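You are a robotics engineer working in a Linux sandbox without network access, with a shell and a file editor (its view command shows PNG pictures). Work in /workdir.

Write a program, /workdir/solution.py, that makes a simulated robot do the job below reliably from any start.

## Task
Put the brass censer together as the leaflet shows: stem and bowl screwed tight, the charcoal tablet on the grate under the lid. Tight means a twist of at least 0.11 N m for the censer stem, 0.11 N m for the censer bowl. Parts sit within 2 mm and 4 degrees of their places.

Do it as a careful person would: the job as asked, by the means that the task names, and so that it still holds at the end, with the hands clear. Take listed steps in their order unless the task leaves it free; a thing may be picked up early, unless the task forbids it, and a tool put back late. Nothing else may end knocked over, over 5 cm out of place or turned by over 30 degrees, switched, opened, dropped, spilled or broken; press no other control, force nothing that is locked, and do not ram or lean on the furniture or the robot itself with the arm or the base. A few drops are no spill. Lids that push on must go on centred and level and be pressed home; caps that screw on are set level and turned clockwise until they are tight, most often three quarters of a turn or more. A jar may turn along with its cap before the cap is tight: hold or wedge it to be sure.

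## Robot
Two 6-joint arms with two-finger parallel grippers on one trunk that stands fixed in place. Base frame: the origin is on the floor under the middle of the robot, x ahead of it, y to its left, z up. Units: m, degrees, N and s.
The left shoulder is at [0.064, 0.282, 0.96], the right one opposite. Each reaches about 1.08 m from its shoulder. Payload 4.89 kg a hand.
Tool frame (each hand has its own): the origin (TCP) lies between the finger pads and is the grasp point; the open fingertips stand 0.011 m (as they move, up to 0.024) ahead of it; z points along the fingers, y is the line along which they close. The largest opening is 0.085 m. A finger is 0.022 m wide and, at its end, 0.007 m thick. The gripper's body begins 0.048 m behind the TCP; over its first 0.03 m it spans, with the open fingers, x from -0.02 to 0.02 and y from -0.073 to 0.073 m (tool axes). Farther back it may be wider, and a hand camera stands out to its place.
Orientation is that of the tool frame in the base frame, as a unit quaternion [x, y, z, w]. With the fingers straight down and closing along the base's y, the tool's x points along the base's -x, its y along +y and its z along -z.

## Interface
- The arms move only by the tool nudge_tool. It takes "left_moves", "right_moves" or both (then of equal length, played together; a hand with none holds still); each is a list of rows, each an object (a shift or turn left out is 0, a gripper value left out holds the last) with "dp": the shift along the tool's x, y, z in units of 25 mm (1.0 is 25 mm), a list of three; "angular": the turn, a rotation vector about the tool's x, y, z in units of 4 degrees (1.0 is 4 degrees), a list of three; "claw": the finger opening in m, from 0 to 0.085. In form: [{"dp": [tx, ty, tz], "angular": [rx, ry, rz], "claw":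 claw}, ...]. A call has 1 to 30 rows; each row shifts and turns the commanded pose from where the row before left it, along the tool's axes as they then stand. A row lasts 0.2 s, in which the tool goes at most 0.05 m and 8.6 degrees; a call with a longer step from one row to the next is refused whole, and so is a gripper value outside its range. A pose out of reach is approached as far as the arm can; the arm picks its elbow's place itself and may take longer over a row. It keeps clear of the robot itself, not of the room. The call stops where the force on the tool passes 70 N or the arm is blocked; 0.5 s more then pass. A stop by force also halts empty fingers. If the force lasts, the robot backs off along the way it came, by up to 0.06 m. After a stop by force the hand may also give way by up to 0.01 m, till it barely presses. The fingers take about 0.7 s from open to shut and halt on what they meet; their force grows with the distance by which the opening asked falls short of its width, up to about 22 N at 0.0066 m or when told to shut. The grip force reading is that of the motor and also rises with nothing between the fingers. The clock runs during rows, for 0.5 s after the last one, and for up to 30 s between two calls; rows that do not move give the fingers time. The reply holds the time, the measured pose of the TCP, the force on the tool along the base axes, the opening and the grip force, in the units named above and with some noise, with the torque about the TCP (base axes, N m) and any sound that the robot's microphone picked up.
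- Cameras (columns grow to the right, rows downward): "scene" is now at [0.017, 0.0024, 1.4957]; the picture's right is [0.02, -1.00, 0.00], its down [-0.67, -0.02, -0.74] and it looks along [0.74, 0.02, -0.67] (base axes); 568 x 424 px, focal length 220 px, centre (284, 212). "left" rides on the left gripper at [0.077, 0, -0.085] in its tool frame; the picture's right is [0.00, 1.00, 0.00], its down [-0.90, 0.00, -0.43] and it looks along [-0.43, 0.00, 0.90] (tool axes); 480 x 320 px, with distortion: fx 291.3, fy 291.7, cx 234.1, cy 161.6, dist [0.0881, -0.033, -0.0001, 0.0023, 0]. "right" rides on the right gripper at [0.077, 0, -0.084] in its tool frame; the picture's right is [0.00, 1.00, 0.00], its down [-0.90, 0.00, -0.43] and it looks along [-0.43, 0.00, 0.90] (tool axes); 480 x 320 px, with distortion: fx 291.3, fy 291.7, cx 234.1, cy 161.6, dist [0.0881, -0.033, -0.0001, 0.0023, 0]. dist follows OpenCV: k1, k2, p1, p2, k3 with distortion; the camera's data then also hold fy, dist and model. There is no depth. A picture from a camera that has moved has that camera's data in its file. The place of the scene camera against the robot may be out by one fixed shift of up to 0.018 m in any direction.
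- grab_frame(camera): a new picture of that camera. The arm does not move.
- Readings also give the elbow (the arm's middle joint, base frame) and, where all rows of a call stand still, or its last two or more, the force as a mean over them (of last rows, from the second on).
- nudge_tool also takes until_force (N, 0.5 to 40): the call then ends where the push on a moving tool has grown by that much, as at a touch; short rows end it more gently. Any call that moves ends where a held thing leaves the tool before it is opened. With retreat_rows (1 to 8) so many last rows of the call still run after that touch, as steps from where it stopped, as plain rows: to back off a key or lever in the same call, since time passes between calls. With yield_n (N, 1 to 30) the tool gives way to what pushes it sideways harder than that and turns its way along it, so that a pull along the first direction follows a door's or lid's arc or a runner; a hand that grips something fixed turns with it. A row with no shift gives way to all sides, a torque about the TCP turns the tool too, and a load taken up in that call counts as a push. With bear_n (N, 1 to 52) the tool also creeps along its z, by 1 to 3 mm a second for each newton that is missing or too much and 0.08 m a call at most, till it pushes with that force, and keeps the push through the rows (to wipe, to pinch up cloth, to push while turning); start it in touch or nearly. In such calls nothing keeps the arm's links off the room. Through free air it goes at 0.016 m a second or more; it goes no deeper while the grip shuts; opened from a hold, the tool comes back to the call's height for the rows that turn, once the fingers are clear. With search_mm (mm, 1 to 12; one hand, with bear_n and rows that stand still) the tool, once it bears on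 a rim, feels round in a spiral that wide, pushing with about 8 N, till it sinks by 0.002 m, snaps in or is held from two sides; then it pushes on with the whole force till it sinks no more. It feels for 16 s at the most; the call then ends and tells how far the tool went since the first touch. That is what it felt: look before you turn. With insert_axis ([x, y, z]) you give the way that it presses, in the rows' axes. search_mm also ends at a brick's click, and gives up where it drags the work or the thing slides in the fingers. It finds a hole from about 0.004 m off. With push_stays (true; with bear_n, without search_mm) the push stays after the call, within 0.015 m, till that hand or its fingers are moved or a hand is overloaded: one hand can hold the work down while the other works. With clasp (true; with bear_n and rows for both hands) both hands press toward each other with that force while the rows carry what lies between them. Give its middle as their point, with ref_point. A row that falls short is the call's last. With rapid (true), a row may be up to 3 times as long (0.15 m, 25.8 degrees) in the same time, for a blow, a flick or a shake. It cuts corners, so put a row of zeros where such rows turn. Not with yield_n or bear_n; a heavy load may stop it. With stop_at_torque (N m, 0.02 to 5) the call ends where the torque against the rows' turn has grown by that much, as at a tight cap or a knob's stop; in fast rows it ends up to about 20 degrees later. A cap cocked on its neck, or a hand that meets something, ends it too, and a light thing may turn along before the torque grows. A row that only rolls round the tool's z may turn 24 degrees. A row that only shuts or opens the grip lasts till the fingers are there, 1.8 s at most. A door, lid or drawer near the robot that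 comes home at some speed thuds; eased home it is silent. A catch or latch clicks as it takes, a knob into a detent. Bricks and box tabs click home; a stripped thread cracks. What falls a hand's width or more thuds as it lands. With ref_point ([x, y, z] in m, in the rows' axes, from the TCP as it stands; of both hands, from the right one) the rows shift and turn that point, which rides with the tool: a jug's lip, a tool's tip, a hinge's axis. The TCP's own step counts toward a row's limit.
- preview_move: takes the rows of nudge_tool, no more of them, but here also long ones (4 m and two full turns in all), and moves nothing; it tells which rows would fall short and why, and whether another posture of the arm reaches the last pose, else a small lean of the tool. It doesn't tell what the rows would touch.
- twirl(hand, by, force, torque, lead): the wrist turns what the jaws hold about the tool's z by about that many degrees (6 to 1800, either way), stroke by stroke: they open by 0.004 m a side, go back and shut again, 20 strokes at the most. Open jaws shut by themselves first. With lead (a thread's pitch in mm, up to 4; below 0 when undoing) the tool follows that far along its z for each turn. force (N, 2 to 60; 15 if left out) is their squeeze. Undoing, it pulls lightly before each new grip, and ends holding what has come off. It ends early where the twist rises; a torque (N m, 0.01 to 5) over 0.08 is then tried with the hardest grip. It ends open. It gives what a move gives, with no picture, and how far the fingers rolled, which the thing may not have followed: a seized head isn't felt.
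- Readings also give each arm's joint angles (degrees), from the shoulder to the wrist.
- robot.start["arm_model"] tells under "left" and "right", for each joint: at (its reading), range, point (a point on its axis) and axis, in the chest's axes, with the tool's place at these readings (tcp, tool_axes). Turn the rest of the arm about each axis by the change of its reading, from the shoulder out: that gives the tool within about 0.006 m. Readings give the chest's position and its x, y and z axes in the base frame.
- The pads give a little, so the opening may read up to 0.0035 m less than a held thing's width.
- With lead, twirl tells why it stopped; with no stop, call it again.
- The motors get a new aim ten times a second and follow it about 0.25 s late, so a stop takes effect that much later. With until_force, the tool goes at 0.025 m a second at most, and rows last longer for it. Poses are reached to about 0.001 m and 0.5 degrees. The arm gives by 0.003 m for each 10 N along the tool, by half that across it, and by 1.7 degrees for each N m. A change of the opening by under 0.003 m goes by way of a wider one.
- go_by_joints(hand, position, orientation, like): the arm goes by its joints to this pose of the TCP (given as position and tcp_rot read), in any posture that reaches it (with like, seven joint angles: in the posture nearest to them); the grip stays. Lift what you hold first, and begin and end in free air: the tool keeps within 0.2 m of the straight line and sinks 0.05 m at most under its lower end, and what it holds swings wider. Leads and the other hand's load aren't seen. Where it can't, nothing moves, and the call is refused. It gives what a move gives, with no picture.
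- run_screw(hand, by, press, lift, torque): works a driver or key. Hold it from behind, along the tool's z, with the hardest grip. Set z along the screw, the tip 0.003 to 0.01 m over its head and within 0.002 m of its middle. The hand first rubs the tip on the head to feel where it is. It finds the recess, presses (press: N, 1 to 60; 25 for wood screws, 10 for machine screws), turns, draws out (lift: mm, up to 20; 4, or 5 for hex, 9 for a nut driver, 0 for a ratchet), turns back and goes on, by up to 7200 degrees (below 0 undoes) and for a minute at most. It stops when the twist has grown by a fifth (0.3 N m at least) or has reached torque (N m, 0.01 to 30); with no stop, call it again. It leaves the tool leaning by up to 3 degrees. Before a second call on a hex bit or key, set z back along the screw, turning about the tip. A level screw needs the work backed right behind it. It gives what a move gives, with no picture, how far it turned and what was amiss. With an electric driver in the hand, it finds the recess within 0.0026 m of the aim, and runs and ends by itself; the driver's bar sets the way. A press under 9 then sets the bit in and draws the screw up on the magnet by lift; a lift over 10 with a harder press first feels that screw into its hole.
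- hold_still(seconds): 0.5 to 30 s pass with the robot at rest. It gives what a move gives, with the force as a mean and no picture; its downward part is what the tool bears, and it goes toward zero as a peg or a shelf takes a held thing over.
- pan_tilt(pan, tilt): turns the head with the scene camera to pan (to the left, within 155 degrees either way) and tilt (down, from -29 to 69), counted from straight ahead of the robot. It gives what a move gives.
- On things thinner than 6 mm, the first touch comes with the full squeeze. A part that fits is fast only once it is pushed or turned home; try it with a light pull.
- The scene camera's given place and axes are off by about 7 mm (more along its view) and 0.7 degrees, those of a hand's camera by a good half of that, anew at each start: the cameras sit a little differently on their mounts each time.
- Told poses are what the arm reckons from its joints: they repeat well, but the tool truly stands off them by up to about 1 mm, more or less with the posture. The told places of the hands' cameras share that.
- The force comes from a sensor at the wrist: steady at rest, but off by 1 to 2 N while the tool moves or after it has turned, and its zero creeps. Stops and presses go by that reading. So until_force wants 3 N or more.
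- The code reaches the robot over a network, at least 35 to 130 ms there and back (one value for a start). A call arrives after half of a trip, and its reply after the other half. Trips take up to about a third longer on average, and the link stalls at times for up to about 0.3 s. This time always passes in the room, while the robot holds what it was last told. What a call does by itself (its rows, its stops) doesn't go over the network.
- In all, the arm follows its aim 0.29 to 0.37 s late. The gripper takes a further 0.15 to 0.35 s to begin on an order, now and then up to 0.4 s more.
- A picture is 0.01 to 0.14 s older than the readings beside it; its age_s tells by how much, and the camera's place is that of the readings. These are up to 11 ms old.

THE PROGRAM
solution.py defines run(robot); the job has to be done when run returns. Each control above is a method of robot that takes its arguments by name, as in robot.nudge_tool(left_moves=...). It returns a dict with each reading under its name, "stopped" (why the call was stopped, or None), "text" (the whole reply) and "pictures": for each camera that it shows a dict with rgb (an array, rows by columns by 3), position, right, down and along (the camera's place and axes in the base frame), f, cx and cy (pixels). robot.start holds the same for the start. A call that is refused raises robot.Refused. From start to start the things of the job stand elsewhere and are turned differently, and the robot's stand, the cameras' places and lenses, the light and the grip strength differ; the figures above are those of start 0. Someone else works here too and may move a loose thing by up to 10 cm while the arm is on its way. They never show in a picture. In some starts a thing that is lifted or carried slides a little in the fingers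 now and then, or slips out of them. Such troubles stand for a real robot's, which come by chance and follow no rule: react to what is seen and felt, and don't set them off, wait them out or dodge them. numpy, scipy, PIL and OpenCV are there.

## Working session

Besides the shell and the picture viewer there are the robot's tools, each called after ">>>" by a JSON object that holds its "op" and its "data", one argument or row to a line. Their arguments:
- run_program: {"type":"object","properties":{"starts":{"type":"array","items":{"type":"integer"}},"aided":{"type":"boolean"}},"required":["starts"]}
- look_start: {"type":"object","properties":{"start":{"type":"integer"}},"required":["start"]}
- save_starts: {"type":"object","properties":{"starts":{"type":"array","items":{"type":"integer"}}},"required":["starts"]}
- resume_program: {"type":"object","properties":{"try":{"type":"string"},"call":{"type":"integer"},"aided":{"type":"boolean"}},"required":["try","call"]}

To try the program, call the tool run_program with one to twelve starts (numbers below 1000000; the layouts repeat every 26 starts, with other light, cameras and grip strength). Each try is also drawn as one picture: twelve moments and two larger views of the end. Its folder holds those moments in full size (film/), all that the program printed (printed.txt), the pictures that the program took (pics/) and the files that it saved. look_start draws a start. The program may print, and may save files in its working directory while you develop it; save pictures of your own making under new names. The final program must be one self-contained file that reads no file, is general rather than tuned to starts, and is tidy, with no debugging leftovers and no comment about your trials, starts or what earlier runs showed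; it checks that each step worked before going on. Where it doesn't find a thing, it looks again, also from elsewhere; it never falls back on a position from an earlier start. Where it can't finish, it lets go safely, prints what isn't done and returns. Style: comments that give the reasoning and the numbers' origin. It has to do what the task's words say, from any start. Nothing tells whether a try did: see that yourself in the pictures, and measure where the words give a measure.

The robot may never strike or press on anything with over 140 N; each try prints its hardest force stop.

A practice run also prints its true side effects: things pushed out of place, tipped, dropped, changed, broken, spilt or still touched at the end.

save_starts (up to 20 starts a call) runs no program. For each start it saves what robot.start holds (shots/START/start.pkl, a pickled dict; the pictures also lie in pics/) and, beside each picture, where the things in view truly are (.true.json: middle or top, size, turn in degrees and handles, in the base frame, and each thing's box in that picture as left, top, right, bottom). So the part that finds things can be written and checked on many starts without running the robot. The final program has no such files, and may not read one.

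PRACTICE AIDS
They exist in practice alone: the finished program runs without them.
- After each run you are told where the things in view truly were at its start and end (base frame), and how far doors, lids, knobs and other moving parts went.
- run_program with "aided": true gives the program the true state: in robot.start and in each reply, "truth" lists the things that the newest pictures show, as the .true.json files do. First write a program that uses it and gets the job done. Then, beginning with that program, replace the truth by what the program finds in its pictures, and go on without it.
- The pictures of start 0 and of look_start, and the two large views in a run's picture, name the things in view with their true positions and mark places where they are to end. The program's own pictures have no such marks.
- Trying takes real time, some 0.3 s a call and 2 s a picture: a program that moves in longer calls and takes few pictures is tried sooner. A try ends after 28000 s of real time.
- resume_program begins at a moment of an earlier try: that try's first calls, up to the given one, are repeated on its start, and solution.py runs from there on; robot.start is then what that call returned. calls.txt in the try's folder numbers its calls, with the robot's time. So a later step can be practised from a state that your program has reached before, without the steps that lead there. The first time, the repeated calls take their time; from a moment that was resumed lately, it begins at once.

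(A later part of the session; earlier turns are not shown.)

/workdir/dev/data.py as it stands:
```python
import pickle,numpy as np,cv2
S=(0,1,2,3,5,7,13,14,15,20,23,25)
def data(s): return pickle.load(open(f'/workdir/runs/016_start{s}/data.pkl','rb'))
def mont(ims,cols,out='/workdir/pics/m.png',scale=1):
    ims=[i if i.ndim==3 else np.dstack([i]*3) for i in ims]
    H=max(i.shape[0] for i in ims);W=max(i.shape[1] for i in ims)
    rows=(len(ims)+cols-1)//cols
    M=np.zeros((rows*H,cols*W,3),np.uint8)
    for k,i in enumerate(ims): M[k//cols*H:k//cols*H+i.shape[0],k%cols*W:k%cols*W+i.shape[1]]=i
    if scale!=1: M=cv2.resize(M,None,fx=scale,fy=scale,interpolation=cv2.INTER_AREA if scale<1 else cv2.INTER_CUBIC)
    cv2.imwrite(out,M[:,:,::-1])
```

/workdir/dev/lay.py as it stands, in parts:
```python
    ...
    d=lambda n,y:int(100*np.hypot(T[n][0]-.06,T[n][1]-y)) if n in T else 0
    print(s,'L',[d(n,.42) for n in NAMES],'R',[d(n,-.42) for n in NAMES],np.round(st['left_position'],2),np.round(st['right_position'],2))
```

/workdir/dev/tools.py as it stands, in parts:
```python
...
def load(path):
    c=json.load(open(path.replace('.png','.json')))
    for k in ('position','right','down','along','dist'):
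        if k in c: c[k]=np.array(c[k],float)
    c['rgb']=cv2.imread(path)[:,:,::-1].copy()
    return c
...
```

```bash
mkdir -p /workdir/src; cd /workdir/src; cat > a_head.py <<'E'
"""Put the brass censer together: foot, stem, bowl, grate, charcoal tablet, lid.

The foot turns on the table long before a thread is tight, so one hand (the holder) grips it
from the side while the other (the worker) builds on it from above. The holder's camera then
hangs lower than the table top, which is why the censer is built near the front edge.

All six parts are round. Each is found by its colour and measured by fitting the outline of
its profile to the edges in a hand camera's picture. Lengths are in m and angles in degrees,
unless a comment says otherwise.
"""
import itertools

import cv2
import numpy as np
from scipy import ndimage
from scipy.optimize import least_squares
from scipy.spatial.transform import Rotation

UP = np.array([0.0, 0.0, 1.0])


class Trouble(Exception):
    """A step did not work."""


def unit(v):
    return v / np.linalg.norm(v, axis=-1, keepdims=True)


def apart(a, b):
    """Level distance between points."""
    return np.linalg.norm(np.asarray(a)[..., :2] - np.asarray(b)[..., :2], axis=-1)


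def turn(rotvec):
    return Rotation.from_rotvec(rotvec).as_matrix()


# ------------------------------------------------------------------------------- the parts

class Part:
    """A round part. The arguments are in mm, measured on the parts, from their undersides.

    profile: (radius, height) of the circles that can form its outline
    height:  over all, with stud or knob
    low:     how far down the pads reach: over the widest band, yet clear of what is below
    seat:    height of its underside over the table in the finished censer
    """

    def __init__(self, name, colour, profile, height, low, seat):
        self.name, self.colour = name, colour
        self.height, self.low, self.seat = height / 1000, low / 1000, seat / 1000
        self.radius = max(r for r, _ in profile) / 1000
        self.points = np.concatenate([circle(r / 1000, z / 1000) for r, z in profile])


def circle(radius, height, count=180):
    a = np.linspace(0, 2 * np.pi, count, endpoint=False)
    return np.column_stack([radius * np.cos(a), radius * np.sin(a), np.full(count, height)])


FOOT = Part('foot', 'red', [(29.4, 0), (29.7, 12.5), (28.8, 13.6)], 25, 4.5, 0)
STEM = Part('stem', 'brass', [(11.9, 0), (11.9, 5), (11.3, 25.8), (10.4, 35.1)], 42.5, 6, 17.7)
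BOWL = Part('bowl', 'brass', [(13.4, 0), (26.2, 18.1), (28.1, 22), (28.9, 36.3)], 36, 20, 52.7)
GRATE = Part('grate', 'grey', [(25.5, 0), (28.3, 9.8), (29.2, 13.5), (25.7, 19.3)], 20, 7, 83)
TABLET = Part('tablet', 'black', [(16, 0), (16.3, 14.3)], 15, 5.5, 100)
LID = Part('lid', 'brass', [(28.7, 0), (28.7, 19.2), (21.9, 31.7), (7.7, 54.4)], 55, 8, 97)
PARTS = [FOOT, STEM, BOWL, GRATE, TABLET, LID]      # in the leaflet's order


E
cat > b_arm.py <<'E'
# -------------------------------------------------------------------------------- the arms

OPEN = 0.085


def tool_axes(yaw, tilt):
    """Fingers down, swung by tilt toward the heading yaw; they close level, across it."""
    return Rotation.from_euler('ZY', [yaw, 180 - tilt], degrees=True).as_matrix()


def fingertip(opening):
    """How far the tips stand ahead of the TCP: 0.011 to 0.024, swung on links of 0.057."""
    return np.sqrt(0.057 ** 2 - ((opening - 0.0127) / 2) ** 2) - 0.0325


def finger_boxes(opening):
    """Pad, back and knuckle of each finger, as ranges along the tool's x, y and z."""
    tip = fingertip(opening)
    return [((-half, half), (side * opening / 2, side * (opening / 2 + thick)),
             (tip - 0.06, tip - back))
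            for side in (1, -1)
            for half, thick, back in ((0.011, 0.0075, 0), (0.008, 0.015, 0.006),
                                      (0.014, 0.033, 0.031))]


E
cat > c_view.py <<'E'
# ---------------------------------------------------------------------------------- seeing

NORMALS = circle(1, 0, 60)[:, :2]       # the directions in which an outline is probed


def ramp(x, zero, one):
    return np.clip((x - zero) / (one - zero), 0, 1).astype(np.float32)


def sample(image, pixels):
    pixels = pixels.astype(np.float32)
    values = cv2.remap(image, pixels.reshape(1, -1, 2), None, cv2.INTER_LINEAR)
    return values.reshape(pixels.shape[:-1] + image.shape[2:])


def peaks(response):
    """Column of each row's maximum, refined by a parabola through its neighbours."""
    i = np.clip(response.argmax(1), 1, response.shape[1] - 2)
    a, b, c = (response[np.arange(len(i)), i + k] for k in (-1, 0, 1))
    return i + np.clip(0.5 * (a - c) / np.minimum(a - 2 * b + c, -1e-6), -1, 1)


class View:
    """A hand camera's picture, with the tool's pose and opening at that moment.

    mount is the camera's true place on the hand: shift (m) and turn (rad) in its own axes.
    """

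    def __init__(self, picture, tcp, tool, opening, mount):
        self.picture, self.tcp, self.tool, self.opening = picture, tcp, tool, opening
        self.rgb = np.asarray(picture['rgb'], np.float32)
        self.lens = np.array([[picture['f'], 0, picture['cx']],
                              [0, picture.get('fy', picture['f']), picture['cy']], [0, 0, 1]])
        self.distortion = np.array(picture.get('dist', np.zeros(5)), float)
        self.remount(mount)
        self.sort_colours()

    def aim(self, mount):
        axes = np.column_stack([self.picture[k] for k in ('right', 'down', 'along')])
        self.eye = self.picture['position'] + axes @ mount[:3]
        self.axes = axes @ turn(mount[3:])

    def remount(self, mount):
        """Set the camera's place and mark the pixels that the fingers leave clear."""
        self.aim(mount)
        clear = np.zeros(self.rgb.shape[:2], np.uint8)
        clear[1:-1, 1:-1] = 1
        for box in finger_boxes(self.opening):
            corners = np.array(list(itertools.product(*box)))
            clear[self.cover(self.tcp + corners @ self.tool.T)] = 0
        self.clear = cv2.erode(clear, np.ones((5, 5))).astype(np.float32)

    def sort_colours(self):
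        """Rate each pixel from 0 to 1 for each material.

        Logarithms of colour ratios do not change in shadow, and taking off the table's own
        (the bright, mildly warm pixels) removes the colour cast. Red/green and green/blue
        are then about (0.15, 0.9) on brass, (0.2, -0.2) on the foot and (-0.15, -0.28) on
        anything grey; each ramp has its middle about half way there, for brass sooner, as
        its highlights are paler. Tablet and floor have less than half the table's brightness.
        """
        log = np.log(cv2.GaussianBlur(self.rgb, (0, 0), 0.7) + 4)
        red, yellow, light = log[..., 0] - log[..., 1], log[..., 1] - log[..., 2], log.mean(2)
        warm = (self.rgb[..., 0] - self.rgb[..., 2]) * (yellow < 0.5) * (self.rgb.max(2) < 250)
        wood = warm >= 0.8 * np.percentile(warm, 93)
        red, yellow, self.light = (x - np.median(x[wood]) for x in (red, yellow, light))
        self.colours = {
            'brass': ramp(yellow, 0.1, 0.5),
            'red': ramp(red - 0.55 * yellow, 0.04, 0.2),
            'grey': ramp(-red - yellow, 0.08, 0.32),
            'black': ramp(-red - yellow, 0.03, 0.2) * ramp(-self.light, 0.5, 1.0)}
        self.wood = ((sum(self.colours.values()) < 0.5) & (self.light > -0.55)).astype(np.float32)

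    def project(self, points):
        d = (points - self.eye) @ self.axes
        # Points far outside the picture stay outside: there the lens polynomial folds back.
        x, y = (np.clip(d[..., i] / np.maximum(d[..., 2], 1e-3), -1.3, 1.3) for i in (0, 1))
        k1, k2, p1, p2, k3 = self.distortion
        r2 = x * x + y * y
        gain = 1 + r2 * (k1 + r2 * (k2 + r2 * k3))
        u = x * gain + 2 * p1 * x * y + p2 * (r2 + 2 * x * x)
        v = y * gain + 2 * p2 * x * y + p1 * (r2 + 2 * y * y)
        return np.stack([u, v], -1) * self.lens.diagonal()[:2] + self.lens[:2, 2]

    def point_at(self, pixel, height):
        """Where the ray through a pixel has that height."""
        xy = cv2.undistortPoints(np.array([[pixel]], float), self.lens, self.distortion)
        ray = self.axes @ np.append(xy, 1)
        return self.eye + ray * (height - self.eye[2]) / min(ray[2], -0.01)

    def cover(self, points):
        """The pixels inside the convex outline of these points."""
        hull = cv2.convexHull(np.round(self.project(points)).astype(np.int32))
        return cv2.fillConvexPoly(np.zeros(self.rgb.shape[:2], np.uint8), hull, 1) > 0

    def edges(self, pixels, colour, reach):
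        """Along each normal, the sharpest edge within reach (px) at which the colour ends."""
        steps = np.arange(-reach - 2, reach + 2.1, 0.5)
        rays = pixels[:, None] + steps[:, None] * NORMALS[:, None]
        rating, rgb = sample(self.colours[colour], rays), sample(self.rgb, rays)
        drop = np.maximum(rating[:, :-8] - rating[:, 8:], 0) * sample(self.clear, rays)[:, 4:-4]
        best = peaks(drop * np.linalg.norm(rgb[:, 2:-6] - rgb[:, 6:-2], axis=2))
        found = drop[np.arange(len(best)), np.round(best).astype(int)] > 0.3
        return pixels + (best / 2 - reach)[:, None] * NORMALS, found

    def fit(self, part, base, stiff=1.0, reaches=(12, 5, 2.5)):
        """Shift an upright part from a guess until its outline lies on the picture's edges.

        stiff (px of misfit per mm) ties the height to the guess; the part's size in the
        picture decides the rest. Returns the middle of its underside and the share of the
        outline in sight that has an edge within 1.5 px.
        """
        def misfit(shift):
            along = ((self.project(base + shift / 1000 + rim) - edge) * NORMALS).sum(1)
            return np.append(along[found], stiff * shift[2])

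        shift = np.zeros(3)
        for reach in reaches:
            pixels = self.project(base + shift / 1000 + part.points)
            outermost = (pixels @ NORMALS.T).argmax(0)
            rim = part.points[outermost]
            edge, found = self.edges(pixels[outermost], part.colour, reach)
            if found.mean() < 0.35:
                return base, 0.0
            shift = least_squares(misfit, shift, loss='soft_l1' if reach > 5 else 'cauchy',
                                  f_scale=reach / 4, ftol=1e-4).x
        in_sight = (sample(self.clear, pixels[outermost]) > 0.5) | found
        return base + shift / 1000, (abs(misfit(shift)[:-1]) < 1.5).sum() / in_sight.sum()

    def pierced(self, base):
        """Whether the lid's ten holes show; from above, its outline is the same as the bowl's."""
        light = sample(self.light, self.project(base + circle(0.022, 0.032)))
        return abs(np.fft.rfft(light)[10]) / len(light)

    def sightings(self, table, parts):
        """Those of the parts that stand on the table in plain sight, with their places."""
        best = {}
        for colour in {part.colour for part in parts}:
            patch = ndimage.binary_fill_holes(self.colours[colour] * self.clear > 0.5)
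            depth = cv2.GaussianBlur(ndimage.distance_transform_edt(patch), (0, 0), 1)
            middles = np.argwhere((depth > 4) & (depth == ndimage.maximum_filter(depth, 15)))
            for (row, column), part in itertools.product(middles, parts):
                middle = self.point_at((column, row), table + part.height * 0.45)
                distance = np.linalg.norm(middle - self.eye)
                size = depth[row, column] * distance / self.lens[0, 0] / part.radius
                if part.colour != colour or distance > 0.65 or not 0.5 < size < 1.6:
                    continue
                base, share = self.fit(part, np.append(middle[:2], table))
                if share < 0.6:
                    continue
                inside = self.cover(base + part.points)
                around = ndimage.binary_dilation(inside, iterations=8) & ~inside
                # The leaflet's drawings have paper round them, the real parts wood.
                if (self.colours[colour][inside] * self.clear[inside]).mean() < 0.6 \
                        or self.wood[around].mean() < 0.3 \
                        or part in (BOWL, LID) and (self.pierced(base) > 0.06) != (part is LID):
                    continue
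                if share > best.get(part, (0,))[0]:
                    best[part] = share, base
        return {part: base for part, (_, base) in best.items()}


def find_mount(views):
    """The camera's true place on its hand, from where the open fingers appear.

    They stand beside whatever is gripped, so this makes the camera exact just there. The
    mean of several pictures blurs the room and leaves the black pads sharp.
    """
    # The edges of a pad that show against the room, as (x, y, z) of their ends in mm: the tip's
    # near and inner edge, the inner far side and the outer near side. Its corners are rounded.
    lines = np.array([[(9.7, 44.4, 8.6), (9.7, 48.9, 8.6)], [(7, 42.9, 10.6), (-7, 42.9, 10.6)],
                      [(-11.25, 42.9, 4.6), (-11.25, 42.9, -17.4)],
                      [(9.7, 50.1, 7.1), (9.7, 50.1, 3.6)]]) / 1000
    view = views[0]
    grey = np.mean([v.rgb.mean(2) for v in views], 0)
    points, outward = [], []
    for mirror, (start, end) in itertools.product(([1, 1, 1], [1, -1, 1]), lines):
        line = view.tcp + (np.linspace(start, end, 9) * mirror) @ view.tool.T
        first, last = view.project(line[[0, -1]])
        away = first - view.project(view.tcp + view.tool[:, 1] * mirror[1] * 0.046)
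        along = unit(last - first)
        points += list(line)
        outward += [unit(away - (away @ along) * along)] * len(line)
    points, outward = np.array(points), np.array(outward)

    def misfit(mount):
        view.aim(mount / 1000)
        # A turn and a shift look much alike here; turns are known to be near 6 mrad.
        return np.append(((view.project(points) - edge) * outward).sum(1), mount[3:] * reach / 18)

    mount = np.zeros(6)
    for reach in (30, 20, 10, 4, 3):
        view.aim(mount / 1000)
        pixels = view.project(points)
        steps = np.arange(-reach - 1, reach + 1.1, 0.5)
        level = sample(grey, pixels[:, None] + steps[:, None] * outward[:, None])
        edge = pixels + (peaks(level[:, 4:] - level[:, :-4]) / 2 - reach)[:, None] * outward
        mount = least_squares(misfit, mount, loss='soft_l1').x
    return mount / 1000 if np.percentile(abs(misfit(mount)), 80) < 0.7 else None


E
cd ../dev; cat > load.py <<'E'
import glob
exec(''.join(open(f).read() for f in sorted(glob.glob('/workdir/src/[a-z]_*.py'))))
from data import *
np.set_printoptions(precision=2,suppress=True,linewidth=200)
TN=dict(zip(PARTS,['censer foot','censer stem','censer bowl','censer grate','charcoal tablet','pierced lid']))
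E
cat > v5.py <<'E'
from load import *
import time
cal=pickle.load(open('cal2.pkl','rb'))[0]; E={}; H={BOWL:[],LID:[]}; t0=time.time(); nv=0
for s in S:
    D=data(s); found=set()
    for h in('left','right'):
        ds=[d for d in D if d['hand']==h]; V=[View(d,*d['tcp'],0.0852,np.zeros(6)) for d in ds]
        m=find_mount(V[:3]); m2=find_mount(V)
        if m is None or abs(m-m2)[:3].max()>0.0005: print(s,h,'mount',m,m2*1000); m=m2
        for k,(d,v) in enumerate(zip(ds,V)):
            v.remount(m); sg=v.sightings(0.74,PARTS); nv+=1
            for p in PARTS:
                if TN[p] not in d['truth']: continue
                c=np.array([*d['truth'][TN[p]]['centre'][:2],0.74]); vis=sample(v.clear,v.project(c+p.points)).mean(); dist=np.linalg.norm(c-v.eye)
                if vis>0.9 and p in H and dist<0.65: H[p].append(v.pierced(v.fit(p,c)[0]))
                if p in sg:
                    e=apart(sg[p],c)
                    if e>0.008: print('FALSE',s,h,k,p.name,sg[p],c,'%.1f %.2f'%(e*1000,vis))
                    else:
                        if d['tag']=='survey': found.add(p)
                        b,sh=v.fit(p,sg[p],0.01); E.setdefault((p.name,d['tag'][:3]),[]).append([e*1000,(b[2]-0.74)*1000-cal[s,h][6],sh])
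                elif vis>0.9 and dist<0.6: print('MISS',s,h,k,p.name,'%.2f %.2f'%(vis,dist),v.fit(p,c)[1])
    if len(found)<6: print(s,'survey lacks',[p.name for p in PARTS if p not in found])
for k in sorted(E): a=np.array(E[k]); print(k,len(a),'mean',a.mean(0),'sd',a.std(0),'min share %.2f'%a[:,2].min())
for p in H: print(p.name,np.percentile(H[p],[0,2,10,50,90,98,100]))
print((time.time()-t0)/nv)
E
python v5.py
```

```text
FALSE 0 left 0 bowl [0.79 0.18 0.74] [1.   0.05 0.74] 252.0 0.23
FALSE 0 left 1 bowl [1.02 0.04 0.73] [1.   0.05 0.74] 15.5 0.96
FALSE 0 left 1 grate [ 1.08 -0.39  0.39] [0.79 0.02 0.74] 500.0 1.00
FALSE 0 left 1 tablet [ 0.89 -0.13  0.73] [ 0.88 -0.12  0.74] 12.1 1.00
FALSE 0 left 2 bowl [1.01 0.04 0.73] [1.   0.05 0.74] 14.6 1.00
MISS 0 left 3 foot 1.00 0.28 0.9833333333333333
FALSE 0 left 5 bowl [0.72 0.16 0.73] [1.   0.05 0.74] 298.6 0.00
FALSE 0 left 6 bowl [0.72 0.16 0.73] [1.   0.05 0.74] 301.8 0.00
MISS 0 left 6 grate 0.91 0.32 0.6444444444444445
FALSE 0 left 7 bowl [0.72 0.16 0.73] [1.   0.05 0.74] 305.4 0.00
FALSE 0 right 0 bowl [0.71 0.15 0.74] [1.   0.05 0.74] 309.1 0.30
FALSE 0 right 2 bowl [1.01 0.06 0.72] [1.   0.05 0.74] 15.3 1.00
FALSE 0 right 2 grate [ 0.99 -0.09  0.51] [0.79 0.02 0.74] 218.9 0.00
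FALSE 0 right 3 bowl [1.01 0.05 0.74] [1.   0.05 0.74] 11.3 1.00
FALSE 0 right 3 grate [0.84 0.06 0.71] [0.79 0.02 0.74] 60.2 1.00
FALSE 0 right 4 grate [ 1.01 -0.11  0.63] [0.79 0.02 0.74] 248.9 0.17
0 survey lacks ['bowl']
FALSE 1 left 0 foot [0.82 0.16 0.73] [0.81 0.16 0.74] 9.6 1.00
FALSE 1 left 0 stem [0.83 0.25 0.72] [0.82 0.24 0.74] 12.7 1.00
FALSE 1 left 0 bowl [0.9  0.02 0.72] [0.87 0.03 0.74] 26.5 0.99
FALSE 1 left 0 tablet [1.01 0.02 0.7 ] [0.96 0.04 0.74] 56.0 1.00
MISS 1 left 1 stem 1.00 0.42 0.65
FALSE 1 left 1 bowl [ 0.84 -0.13  0.74] [0.87 0.03 0.74] 160.3 1.00
FALSE 1 left 1 tablet [0.98 0.02 0.71] [0.96 0.04 0.74] 27.5 0.99
FALSE 1 left 2 bowl [0.88 0.03 0.72] [0.87 0.03 0.74] 8.8 1.00
FALSE 1 left 2 grate [ 1.29 -0.23  0.59] [0.77 0.01 0.74] 570.5 0.00
FALSE 1 left 2 tablet [0.97 0.03 0.72] [0.96 0.04 0.74] 17.7 1.00
FALSE 1 left 3 tablet [0.97 0.03 0.74] [0.96 0.04 0.74] 15.4 1.00
MISS 1 left 6 stem 1.00 0.22 0.5
FALSE 1 right 0 bowl [ 0.83 -0.14  0.74] [0.87 0.03 0.74] 176.6 0.00
MISS 1 right 0 lid 1.00 0.54 1.0
FALSE 1 right 1 bowl [ 0.85 -0.14  0.73] [0.87 0.03 0.74] 173.5 1.00
FALSE 1 right 2 bowl [ 0.85 -0.14  0.72] [0.87 0.03 0.74] 171.9 1.00
FALSE 1 right 2 tablet [0.97 0.04 0.73] [0.96 0.04 0.74] 9.5 1.00
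MISS 1 right 3 grate 0.96 0.19 0.5666666666666667
MISS 1 right 3 tablet 1.00 0.33 0.5166666666666667
FALSE 1 right 5 bowl [0.88 0.04 0.72] [0.87 0.03 0.74] 12.1 1.00
FALSE 1 right 7 bowl [ 0.85 -0.14  0.73] [0.87 0.03 0.74] 171.7 0.57
1 survey lacks ['stem', 'bowl', 'tablet']
FALSE 2 left 0 bowl [0.93 0.24 0.72] [0.92 0.24 0.74] 17.3 1.00
FALSE 2 left 0 tablet [0.9  0.07 0.71] [0.86 0.08 0.74] 33.7 1.00
FALSE 2 left 1 bowl [0.93 0.24 0.72] [0.92 0.24 0.74] 11.2 1.00
FALSE 2 left 1 tablet [0.87 0.08 0.72] [0.86 0.08 0.74] 9.0 1.00
FALSE 2 left 2 bowl [0.93 0.24 0.72] [0.92 0.24 0.74] 9.4 1.00
FALSE 2 left 2 grate [0.99 0.01 0.45] [ 0.99 -0.02  0.74] 28.2 1.00
MISS 2 left 3 grate 1.00 0.42 0.7
FALSE 2 left 3 tablet [0.87 0.08 0.74] [0.86 0.08 0.74] 8.3 1.00
MISS 2 left 3 lid 1.00 0.42 0.95
MISS 2 left 6 stem 1.00 0.22 0.4666666666666667
FALSE 2 left 10 bowl [1.04 0.15 0.73] [0.92 0.24 0.74] 152.4 0.00
FALSE 2 right 0 stem [0.76 0.14 0.73] [0.76 0.14 0.74] 10.1 1.00
FALSE 2 right 1 grate [1.04 0.33 0.39] [ 0.99 -0.02  0.74] 347.5 0.78
FALSE 2 right 1 tablet [0.87 0.09 0.73] [0.86 0.08 0.74] 14.3 1.00
FALSE 2 right 2 bowl [1.05 0.16 0.72] [0.92 0.24 0.74] 156.0 0.00
FALSE 2 right 2 grate [1.02 0.   0.71] [ 0.99 -0.02  0.74] 35.1 1.00
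MISS 2 right 2 tablet 1.00 0.47 1.0
MISS 2 right 3 grate 1.00 0.34 0.6833333333333333
MISS 2 right 5 tablet 0.98 0.28 0.5666666666666667
FALSE 2 right 8 grate [1.19 0.33 0.74] [ 0.99 -0.02  0.74] 396.3 1.00
2 survey lacks ['bowl', 'grate']
FALSE 3 left 0 stem [0.98 0.31 0.72] [0.96 0.31 0.74] 22.4 0.92
FALSE 3 left 0 bowl [0.8  0.3  0.72] [0.79 0.3  0.74] 13.7 0.83
FALSE 3 left 1 foot [ 0.9  -0.13  0.73] [ 0.89 -0.12  0.74] 8.0 1.00
FALSE 3 left 1 stem [0.97 0.31 0.72] [0.96 0.31 0.74] 13.2 0.91
FALSE 3 left 1 bowl [0.74 0.11 0.72] [0.79 0.3  0.74] 195.5 1.00
FALSE 3 left 2 tablet [ 1.08 -0.09  0.71] [ 1.05 -0.07  0.74] 36.2 1.00
FALSE 3 left 6 bowl [0.78 0.28 0.71] [0.79 0.3  0.74] 13.4 1.00
FALSE 3 left 8 bowl [0.74 0.11 0.72] [0.79 0.3  0.74] 195.4 0.00
FALSE 3 right 0 bowl [0.73 0.09 0.74] [0.79 0.3  0.74] 209.7 0.00
FALSE 3 right 0 grate [ 0.83 -0.03  0.7 ] [ 0.8  -0.04  0.74] 36.1 1.00
FALSE 3 right 1 bowl [0.74 0.1  0.73] [0.79 0.3  0.74] 201.9 0.00
FALSE 3 right 1 tablet [ 1.06 -0.06  0.73] [ 1.05 -0.07  0.74] 11.7 1.00
MISS 3 right 2 tablet 1.00 0.50 1.0
MISS 3 right 3 foot 1.00 0.25 0.8833333333333333
FALSE 3 right 3 stem [0.97 0.32 0.73] [0.96 0.31 0.74] 22.5 0.96
FALSE 3 right 3 tablet [ 1.06 -0.07  0.74] [ 1.05 -0.07  0.74] 11.4 1.00
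FALSE 3 right 5 bowl [0.75 0.11 0.72] [0.79 0.3  0.74] 195.9 0.00
3 survey lacks ['bowl', 'tablet']
FALSE 5 left 0 foot [0.87 0.08 0.73] [0.85 0.08 0.74] 11.4 1.00
FALSE 5 left 0 bowl [0.93 0.25 0.74] [ 0.95 -0.05  0.74] 299.3 0.53
FALSE 5 left 0 tablet [0.9  0.19 0.72] [0.87 0.19 0.74] 30.5 1.00
FALSE 5 left 1 bowl [0.93 0.25 0.74] [ 0.95 -0.05  0.74] 298.2 0.50
FALSE 5 left 1 grate [1.   0.07 0.72] [0.98 0.07 0.74] 24.2 1.00
FALSE 5 left 1 tablet [0.88 0.19 0.73] [0.87 0.19 0.74] 8.2 1.00
FALSE 5 left 2 bowl [ 0.96 -0.06  0.72] [ 0.95 -0.05  0.74] 15.0 1.00
FALSE 5 left 2 grate [0.98 0.2  0.48] [0.98 0.07 0.74] 127.3 1.00
FALSE 5 left 3 bowl [0.94 0.25 0.72] [ 0.95 -0.05  0.74] 301.5 0.00
FALSE 5 left 3 grate [1.04 0.04 0.71] [0.98 0.07 0.74] 66.4 1.00
FALSE 5 left 4 bowl [0.94 0.25 0.73] [ 0.95 -0.05  0.74] 299.6 0.00
FALSE 5 left 5 bowl [0.94 0.25 0.73] [ 0.95 -0.05  0.74] 297.6 0.00
MISS 5 left 6 grate 0.96 0.28 0.55
FALSE 5 left 7 bowl [0.93 0.25 0.73] [ 0.95 -0.05  0.74] 299.5 0.00
MISS 5 left 8 grate 0.91 0.27 0.6326530612244898
FALSE 5 left 9 bowl [0.94 0.25 0.72] [ 0.95 -0.05  0.74] 301.4 0.00
MISS 5 left 11 grate 1.00 0.17 0.5166666666666667
FALSE 5 right 1 bowl [ 0.96 -0.05  0.72] [ 0.95 -0.05  0.74] 11.9 0.96
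FALSE 5 right 1 grate [1.03 0.12 0.68] [0.98 0.07 0.74] 62.5 0.69
FALSE 5 right 2 bowl [ 0.96 -0.05  0.72] [ 0.95 -0.05  0.74] 9.9 1.00
FALSE 5 right 2 grate [0.99 0.09 0.72] [0.98 0.07 0.74] 21.0 1.00
MISS 5 right 3 foot 1.00 0.24 0.7
MISS 5 right 3 grate 1.00 0.33 0.8
FALSE 5 right 7 grate [1.01 0.11 0.71] [0.98 0.07 0.74] 41.1 1.00
5 survey lacks ['grate']
FALSE 7 left 0 grate [ 1.11 -0.04  0.64] [0.96 0.01 0.74] 157.1 0.98
FALSE 7 left 1 bowl [ 0.85 -0.07  0.73] [ 1.03 -0.14  0.74] 196.2 0.64
FALSE 7 left 2 bowl [ 0.84 -0.06  0.74] [ 1.03 -0.14  0.74] 198.9 1.00
FALSE 7 left 2 grate [ 0.98 -0.01  0.71] [0.96 0.01 0.74] 30.2 1.00
MISS 7 left 3 grate 0.93 0.39 0.6
MISS 7 left 8 grate 1.00 0.18 0.6166666666666667
FALSE 7 right 0 bowl [ 0.83 -0.08  0.74] [ 1.03 -0.14  0.74] 207.0 0.00
FALSE 7 right 0 grate [1.13 0.08 0.6 ] [0.96 0.01 0.74] 188.1 0.87
FALSE 7 right 0 tablet [ 0.88 -0.18  0.72] [ 0.86 -0.18  0.74] 16.3 1.00
MISS 7 right 1 stem 1.00 0.43 0.6
FALSE 7 right 1 bowl [ 0.84 -0.08  0.73] [ 1.03 -0.14  0.74] 195.0 1.00
FALSE 7 right 2 bowl [ 1.04 -0.14  0.72] [ 1.03 -0.14  0.74] 14.4 1.00
FALSE 7 right 2 grate [ 0.95 -0.19  0.5 ] [0.96 0.01 0.74] 193.8 1.00
MISS 7 right 3 grate 1.00 0.32 0.8166666666666667
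FALSE 7 right 4 bowl [ 0.84 -0.08  0.72] [ 1.03 -0.14  0.74] 195.7 0.00
FALSE 7 right 6 bowl [ 0.84 -0.07  0.73] [ 1.03 -0.14  0.74] 195.6 0.00
FALSE 7 right 7 bowl [ 0.84 -0.08  0.72] [ 1.03 -0.14  0.74] 195.6 0.00
FALSE 7 right 8 bowl [ 0.79 -0.11  0.73] [ 1.03 -0.14  0.74] 238.9 0.09
FALSE 7 right 9 bowl [ 0.79 -0.1   0.72] [ 1.03 -0.14  0.74] 240.7 0.00
7 survey lacks ['bowl', 'grate']
FALSE 13 left 1 bowl [ 0.7  -0.08  0.71] [ 0.7  -0.07  0.74] 12.8 0.93
FALSE 13 left 1 grate [ 0.83 -0.08  0.71] [ 0.83 -0.07  0.74] 17.9 1.00
FALSE 13 left 2 bowl [ 0.93 -0.04  0.72] [ 0.7  -0.07  0.74] 227.1 0.00
MISS 13 left 3 foot 1.00 0.36 0.9666666666666667
FALSE 13 left 3 grate [ 0.89 -0.08  0.71] [ 0.83 -0.07  0.74] 59.7 1.00
FALSE 13 left 3 tablet [ 0.81 -0.26  0.73] [ 0.81 -0.25  0.74] 10.5 1.00
FALSE 13 left 4 grate [ 0.86 -0.07  0.71] [ 0.83 -0.07  0.74] 30.1 1.00
MISS 13 left 5 grate 1.00 0.26 0.6166666666666667
FALSE 13 left 6 bowl [ 0.69 -0.07  0.72] [ 0.7  -0.07  0.74] 9.9 1.00
FALSE 13 right 0 bowl [ 0.71 -0.06  0.71] [ 0.7  -0.07  0.74] 13.4 1.00
FALSE 13 right 0 grate [ 0.87 -0.06  0.7 ] [ 0.83 -0.07  0.74] 40.2 1.00
FALSE 13 right 0 tablet [ 0.81 -0.25  0.73] [ 0.81 -0.25  0.74] 8.9 1.00
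FALSE 13 right 1 bowl [ 0.7  -0.06  0.71] [ 0.7  -0.07  0.74] 8.5 1.00
FALSE 13 right 2 bowl [ 0.93 -0.05  0.73] [ 0.7  -0.07  0.74] 225.5 0.00
MISS 13 right 3 foot 1.00 0.32 0.9333333333333333
FALSE 13 right 3 grate [ 0.88 -0.03  0.71] [ 0.83 -0.07  0.74] 69.2 1.00
FALSE 13 right 4 grate [ 0.9  -0.27  0.63] [ 0.83 -0.07  0.74] 214.3 0.30
FALSE 13 right 5 grate [0.85 0.   0.68] [ 0.83 -0.07  0.74] 72.5 0.56
MISS 13 right 8 grate 0.95 0.27 0.5818181818181818
FALSE 13 right 10 bowl [ 0.93 -0.04  0.72] [ 0.7  -0.07  0.74] 228.0 0.00
FALSE 13 right 11 grate [ 0.83 -0.05  0.72] [ 0.83 -0.07  0.74] 14.8 0.70
FALSE 13 right 12 bowl [ 0.93 -0.04  0.72] [ 0.7  -0.07  0.74] 227.3 0.00
FALSE 14 left 0 grate [0.83 0.17 0.71] [0.81 0.17 0.74] 27.9 1.00
MISS 14 left 3 foot 1.00 0.26 0.85
FALSE 14 left 3 stem [ 0.9  -0.1   0.74] [ 0.9  -0.1   0.74] 10.1 1.00
FALSE 14 left 6 tablet [ 0.6  -0.18  0.69] [ 0.62 -0.13  0.74] 52.5 1.00
FALSE 14 right 0 bowl [0.68 0.   0.67] [ 0.64 -0.03  0.74] 46.5 1.00
FALSE 14 right 0 grate [0.86 0.23 0.67] [0.81 0.17 0.74] 86.1 0.81
MISS 14 right 1 foot 1.00 0.43 1.0
FALSE 14 right 1 bowl [ 0.78 -0.19  0.72] [ 0.64 -0.03  0.74] 212.5 0.05
MISS 14 right 3 foot 1.00 0.32 0.7166666666666667
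FALSE 14 right 4 stem [ 0.77 -0.18  0.74] [ 0.9  -0.1   0.74] 144.4 0.00
FALSE 14 right 6 bowl [ 0.77 -0.19  0.73] [ 0.64 -0.03  0.74] 207.3 0.18
FALSE 14 right 9 bowl [ 0.78 -0.19  0.73] [ 0.64 -0.03  0.74] 212.2 0.00
FALSE 15 left 0 foot [0.95 0.33 0.73] [0.94 0.32 0.74] 10.4 1.00
FALSE 15 left 0 bowl [0.78 0.2  0.72] [0.77 0.19 0.74] 13.7 1.00
FALSE 15 left 0 grate [ 0.81 -0.17  0.69] [ 0.77 -0.13  0.74] 57.1 1.00
FALSE 15 left 0 tablet [0.92 0.07 0.72] [0.9  0.07 0.74] 21.4 1.00
FALSE 15 left 1 bowl [0.78 0.2  0.7 ] [0.77 0.19 0.74] 9.7 1.00
FALSE 15 left 2 bowl [0.88 0.18 0.73] [0.77 0.19 0.74] 115.5 0.00
FALSE 15 left 2 grate [1.03 0.01 0.48] [ 0.77 -0.13  0.74] 296.5 0.00
MISS 15 left 3 lid 1.00 0.27 1.0
FALSE 15 left 6 bowl [0.76 0.18 0.71] [0.77 0.19 0.74] 12.4 1.00
FALSE 15 left 9 bowl [0.89 0.18 0.72] [0.77 0.19 0.74] 116.7 0.00
FALSE 15 left 11 bowl [0.88 0.17 0.73] [0.77 0.19 0.74] 116.8 0.00
FALSE 15 right 0 grate [ 0.78 -0.13  0.73] [ 0.77 -0.13  0.74] 12.0 1.00
FALSE 15 right 1 bowl [0.88 0.16 0.74] [0.77 0.19 0.74] 112.1 0.00
FALSE 15 right 1 tablet [0.9  0.08 0.73] [0.9  0.07 0.74] 8.1 1.00
FALSE 15 right 2 grate [1.01 0.23 0.51] [ 0.77 -0.13  0.74] 430.6 0.00
FALSE 15 right 3 stem [0.91 0.18 0.73] [0.77 0.07 0.74] 174.1 0.00
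MISS 15 right 3 grate 0.96 0.19 0.25
FALSE 15 right 3 tablet [0.9  0.08 0.74] [0.9  0.07 0.74] 8.4 1.00
MISS 15 right 4 grate 1.00 0.23 1.0
MISS 15 right 7 grate 1.00 0.21 1.0
FALSE 20 left 0 bowl [ 0.63 -0.01  0.73] [ 0.83 -0.06  0.74] 205.3 0.00
FALSE 20 left 0 grate [0.89 0.12 0.69] [0.85 0.12 0.74] 46.8 1.00
MISS 20 left 3 foot 1.00 0.27 0.8
FALSE 20 left 4 bowl [ 0.63 -0.02  0.73] [ 0.83 -0.06  0.74] 200.9 0.15
FALSE 20 left 5 bowl [ 0.63 -0.02  0.73] [ 0.83 -0.06  0.74] 199.2 0.00
FALSE 20 left 6 bowl [ 0.64 -0.02  0.73] [ 0.83 -0.06  0.74] 196.5 0.00
MISS 20 left 7 grate 1.00 0.23 0.6
FALSE 20 right 0 bowl [ 0.85 -0.05  0.72] [ 0.83 -0.06  0.74] 18.2 1.00
FALSE 20 right 1 bowl [ 0.84 -0.05  0.71] [ 0.83 -0.06  0.74] 12.3 1.00
FALSE 20 right 1 grate [1.07 0.32 0.51] [0.85 0.12 0.74] 292.5 0.89
MISS 20 right 3 grate 1.00 0.39 0.65
FALSE 20 right 3 tablet [0.96 0.15 0.73] [0.92 0.13 0.74] 37.7 1.00
FALSE 20 right 4 bowl [ 0.63 -0.02  0.73] [ 0.83 -0.06  0.74] 200.8 0.17
FALSE 20 right 6 bowl [ 0.63 -0.02  0.72] [ 0.83 -0.06  0.74] 200.2 0.16
FALSE 20 right 7 bowl [ 0.63 -0.02  0.72] [ 0.83 -0.06  0.74] 201.0 0.02
FALSE 20 right 8 stem [ 0.65 -0.04  0.79] [0.78 0.12 0.74] 210.0 0.30
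FALSE 23 left 0 foot [0.81 0.11 0.73] [0.8  0.11 0.74] 8.3 1.00
FALSE 23 left 0 bowl [0.72 0.01 0.73] [0.88 0.39 0.74] 408.0 0.00
FALSE 23 left 0 grate [0.96 0.28 0.69] [0.9  0.26 0.74] 59.0 1.00
FALSE 23 left 0 tablet [0.69 0.19 0.73] [0.68 0.19 0.74] 9.3 1.00
FALSE 23 left 1 bowl [0.73 0.01 0.73] [0.88 0.39 0.74] 407.1 1.00
FALSE 23 left 1 grate [0.68 0.2  0.41] [0.9  0.26 0.74] 232.6 1.00
FALSE 23 left 2 bowl [0.89 0.4  0.72] [0.88 0.39 0.74] 13.0 1.00
MISS 23 left 3 foot 1.00 0.29 0.9833333333333333
FALSE 23 left 3 stem [0.92 0.05 0.74] [0.9  0.05 0.74] 16.9 1.00
FALSE 23 left 8 bowl [0.72 0.01 0.72] [0.88 0.39 0.74] 410.0 0.00
FALSE 23 left 9 bowl [0.73 0.01 0.72] [0.88 0.39 0.74] 407.6 0.00
FALSE 23 left 10 grate [0.92 0.25 0.71] [0.9  0.26 0.74] 27.2 0.78
FALSE 23 right 0 bowl [0.72 0.01 0.73] [0.88 0.39 0.74] 417.4 0.00
FALSE 23 right 1 bowl [0.72 0.01 0.73] [0.88 0.39 0.74] 416.2 0.00
MISS 23 right 3 foot 1.00 0.27 0.8333333333333334
FALSE 23 right 3 bowl [0.88 0.4  0.73] [0.88 0.39 0.74] 8.6 0.84
MISS 23 right 4 foot 0.91 0.28 0.82
FALSE 23 right 4 bowl [0.72 0.01 0.73] [0.88 0.39 0.74] 412.1 0.00
FALSE 23 right 5 bowl [0.73 0.01 0.72] [0.88 0.39 0.74] 408.9 0.00
FALSE 23 right 6 bowl [0.72 0.02 0.73] [0.88 0.39 0.74] 406.2 0.00
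23 survey lacks ['bowl']
FALSE 25 left 0 grate [ 1.08 -0.39  0.46] [ 0.7  -0.13  0.74] 459.7 1.00
FALSE 25 left 0 tablet [ 0.85 -0.18  0.71] [ 0.83 -0.16  0.74] 30.2 0.99
FALSE 25 left 1 bowl [ 0.93 -0.06  0.72] [ 0.93 -0.05  0.74] 12.1 1.00
FALSE 25 left 2 stem [ 0.95 -0.16  0.74] [ 0.81 -0.03  0.74] 192.2 0.00
FALSE 25 left 2 bowl [ 0.93 -0.06  0.72] [ 0.93 -0.05  0.74] 12.5 1.00
FALSE 25 left 3 grate [ 0.73 -0.16  0.72] [ 0.7  -0.13  0.74] 43.3 1.00
FALSE 25 left 3 tablet [ 0.84 -0.17  0.74] [ 0.83 -0.16  0.74] 12.4 1.00
MISS 25 left 3 lid 1.00 0.45 0.9833333333333333
MISS 25 left 5 foot 1.00 0.22 0.9
MISS 25 right 0 foot 1.00 0.47 0.9833333333333333
FALSE 25 right 0 bowl [ 0.94 -0.05  0.73] [ 0.93 -0.05  0.74] 14.9 1.00
FALSE 25 right 1 stem [ 0.82 -0.01  0.68] [ 0.81 -0.03  0.74] 24.7 1.00
FALSE 25 right 1 bowl [ 0.94 -0.04  0.72] [ 0.93 -0.05  0.74] 14.0 0.98
FALSE 25 right 2 bowl [ 0.93 -0.05  0.72] [ 0.93 -0.05  0.74] 10.8 1.00
FALSE 25 right 11 bowl [ 0.95 -0.17  0.73] [ 0.93 -0.05  0.74] 125.6 0.65
25 survey lacks ['bowl']
('bowl', 'cal') 31 mean [ 2.56 -2.63  0.87] sd [2.05 3.26 0.1 ] min share 0.65
('bowl', 'hov') 20 mean [ 1.21 -0.73  0.91] sd [0.76 2.46 0.1 ] min share 0.63
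('bowl', 'sur') 7 mean [  3.51 -20.86   0.94] sd [ 1.58 11.41  0.04] min share 0.88
('foot', 'cal') 32 mean [ 1.11 -0.63  0.84] sd [0.76 1.74 0.09] min share 0.58
('foot', 'hov') 20 mean [ 0.88 -0.03  0.83] sd [0.48 0.51 0.09] min share 0.67
('foot', 'sur') 34 mean [ 2.76 -3.43  0.98] sd [1.69 2.31 0.04] min share 0.84
('grate', 'cal') 12 mean [ 1.07 -0.33  0.96] sd [0.59 0.68 0.05] min share 0.85
('grate', 'hov') 10 mean [ 0.69 -0.57  0.97] sd [0.47 0.62 0.09] min share 0.68
('grate', 'sur') 14 mean [ 2.39 -3.96  0.98] sd [2.14 5.95 0.05] min share 0.87
('lid', 'cal') 28 mean [ 1.69 -0.2   0.96] sd [1.55 0.94 0.04] min share 0.87
('lid', 'hov') 18 mean [ 0.81 -0.12  0.94] sd [0.56 0.46 0.06] min share 0.83
('lid', 'sur') 37 mean [ 1.96 -2.22  0.99] sd [1.27 1.88 0.02] min share 0.92
('stem', 'cal') 40 mean [ 1.66 -0.28  0.97] sd [1.76 1.57 0.03] min share 0.87
('stem', 'hov') 22 mean [0.78 0.54 0.97] sd [0.4  0.83 0.03] min share 0.92
('stem', 'sur') 33 mean [ 1.97 -3.96  0.99] sd [1.52 2.61 0.01] min share 0.97
('tablet', 'cal') 31 mean [ 1.71 -1.07  0.94] sd [1.3  3.12 0.08] min share 0.73
('tablet', 'hov') 25 mean [ 1.41 -0.47  0.93] sd [1.15 2.58 0.08] min share 0.75
('tablet', 'sur') 21 mean [ 2.39 -6.11  0.99] sd [2.19 4.97 0.03] min share 0.88
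bowl [0.   0.   0.   0.01 0.02 0.02 0.03]
lid [0.04 0.04 0.07 0.13 0.2  0.22 0.23]
0.23385274310906728
```

```bash
cd /workdir/src; python - <<'E'
s=open('c_view.py').read()
s=s.replace('''class View:
    """A hand''','''def settle(misfit, x, scale, stiff):
    """Least squares by Gauss-Newton steps in which misfits beyond scale count ever less.

    stiff ties each unknown to zero, in units of misfit per unit of x.
    """
    for _ in range(5):
        r = misfit(x)
        slope = np.column_stack([(misfit(x + 0.01 * e) - r) / 0.01 for e in np.eye(len(x))])
        weighted = slope.T / (1 + (r / scale) ** 2)
        tie = np.square(stiff) + 1e-6
        x = x - np.linalg.solve(weighted @ slope + np.diag(tie), weighted @ r + tie * x)
    return x


class View:
    """A hand''')
s=s.replace('''        self.wood = (''','''        # Edges are timed on a signal that mixes linearly in blurred pixels: hue times
        # brightness for the bright materials, darkness for the dark ones.
        bright = np.exp(self.light)
        self.signals = {'brass': yellow * bright, 'grey': (-red - yellow) * bright,
                        'red': -bright, 'black': -bright}
        self.wood = (''')
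s=s.replace('''rating, rgb = sample(self.colours[colour], rays), sample(self.rgb, rays)''','''rating, signal = sample(self.colours[colour], rays), sample(self.signals[colour], rays)''')
s=s.replace('''drop * np.linalg.norm(rgb[:, 2:-6] - rgb[:, 6:-2], axis=2))''','''drop * (signal[:, 3:-5] - signal[:, 5:-3]))''')
s=s.replace('''            along = ((self.project(base + shift / 1000 + rim) - edge) * NORMALS).sum(1)
            return np.append(along[found], stiff * shift[2])
''','''            return ((self.project(base + shift / 1000 + rim) - edge) * NORMALS).sum(1)[found]
''')
s=s.replace('''            shift = least_squares(misfit, shift, loss='soft_l1' if reach > 5 else 'cauchy',
                                  f_scale=reach / 4, ftol=1e-4).x
''','''            shift = settle(misfit, shift, reach / 4, [0, 0, stiff])
''').replace('misfit(shift)[:-1]','misfit(shift)')
s=s.replace('''        # A turn and a shift look much alike here; turns are known to be near 6 mrad.
        return np.append(((view.project(points) - edge) * outward).sum(1), mount[3:] * reach / 18)
''','''        return ((view.project(points) - edge) * outward).sum(1)
''').replace('''        mount = least_squares(misfit, mount, loss='soft_l1').x
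''','''        # A turn and a shift look much alike here, so turns are tied to their usual 6 mrad.
        mount = settle(misfit, mount, reach / 3, np.repeat([0, reach / 18], 3))
''')
open('c_view.py','w').write(s)
s=open('a_head.py').read().replace('from scipy.optimize import least_squares\n',''); open('a_head.py','w').write(s)
E
cd ../dev; cat > v6.py <<'E'
# refit the profiles with the final edge finder
from load import *
import scipy.sparse as sp
from scipy.optimize._numdiff import approx_derivative
cal=pickle.load(open('cal2.pkl','rb'))[0]
VS=[]
for s in S:
    for d in data(s):
        v=View(d,*d['tcp'],0.0852,cal[s,d['hand']][:6]/1000); VS.append((s,d,v))
for p in PARTS:
  prof0=p.points[::180][:,[0,2]]*1000; prof=prof0.copy(); bias=0
  for rnd in range(2):
    p.points=np.concatenate([circle(r/1000,z/1000) for r,z in prof])
    x0=[*prof.ravel(),0]; pr=[*prof0.ravel(),0]; sg=[q for r,z in prof0 for q in(0.5,0.7 if z else .001)]+[1e-3]; nm=len(x0); obs=[]; pos={}
    def add(n,s): k=len(x0); x0.extend([0]*n); pr.extend([0]*n); sg.extend([s]*n); return k
    for s,d,v in VS:
        if TN[p] not in d['seen'] or d['tag']=='survey': continue
        c=np.array([*d['truth'][TN[p]]['centre'][:2],0.74+cal[s,d['hand']][6]/1000])
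        if np.linalg.norm(c-v.eye)>0.25 or sample(v.clear,v.project(c+p.points)).mean()<0.8: continue
        b,sh=v.fit(p,c,3)
        if sh<0.6: continue
        px=v.project(b+p.points); i=(px@NORMALS.T).argmax(0); e,ok=v.edges(px[i],p.colour,2.5); key=(s,d['hand'],*c[:2])
        if key not in pos: pos[key]=add(2,0.8)
        obs.append((v,c,pos[key],add(3,0.25),i[ok],e[ok],NORMALS[ok]))
    def F(x):
        C=np.concatenate([circle(r/1000,z/1000) for r,z in x[:nm-1].reshape(-1,2)])
        return np.concatenate([((v.project(c+(np.append(x[k:k+2],0)+x[j:j+3])/1000+C[i])-e)*n).sum(1)+x[nm-1] for v,c,k,j,i,e,n in obs])
    rows=[[*range(nm),k,k+1,j,j+1,j+2] for v,c,k,j,i,e,n in obs for _ in i]; Sp=sp.lil_matrix((len(rows),len(x0)))
    for i,r in enumerate(rows): Sp.rows[i]=sorted(r); Sp.data[i]=[1]*len(r)
    x,pr,sg=map(lambda a:np.array(a,float),(x0,pr,sg))
    for it in range(8):
        r=F(x); J=approx_derivative(F,x,method='2-point',abs_step=1e-3,sparsity=Sp,f0=r); w=1/(1+(r/0.5)**2)/0.7**2
        x=x-np.linalg.solve((J.T@sp.diags(w)@J).toarray()+np.diag(1/sg**2),J.T@(w*r)+(x-pr)/sg**2)
    prof=x[:nm-1].reshape(-1,2)
  print(p.name,len(obs),[tuple(q) for q in prof.round(1).tolist()],'res',np.percentile(abs(r),[50,90]))
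  if p is LID:
    best=[]
    for rr in np.arange(19,25,.5):
        for z in np.arange(28,35,.5):
            best.append((np.median([abs(np.fft.rfft(sample(v.light,v.project(c+np.append(x[k:k+2],0)/1000+circle(rr/1000,z/1000))))[10])/180 for v,c,k,*_ in obs]),rr,z))
    print(max(best))
E
python v6.py
```

```text
foot 37 [(29.2, -0.0), (29.7, 12.6), (29.2, 13.3)] res [0.12 0.44]
stem 41 [(11.8, 0.0), (11.9, 5.0), (11.3, 25.7), (10.3, 34.9)] res [0.12 0.39]
bowl 29 [(13.5, -0.0), (26.1, 18.3), (27.8, 21.3), (28.8, 36.2)] res [0.14 0.43]
grate 31 [(23.4, 0.0), (28.1, 10.1), (29.2, 13.3), (24.8, 19.1)] res [0.13 0.38]
tablet 36 [(16.0, 0.0), (16.3, 14.3)] res [0.15 0.43]
lid 31 [(28.3, -0.0), (28.6, 18.8), (22.0, 31.4), (7.6, 54.4)] res [0.17 0.61]
(np.float32(0.31672737), np.float64(20.5), np.float64(32.5))
```

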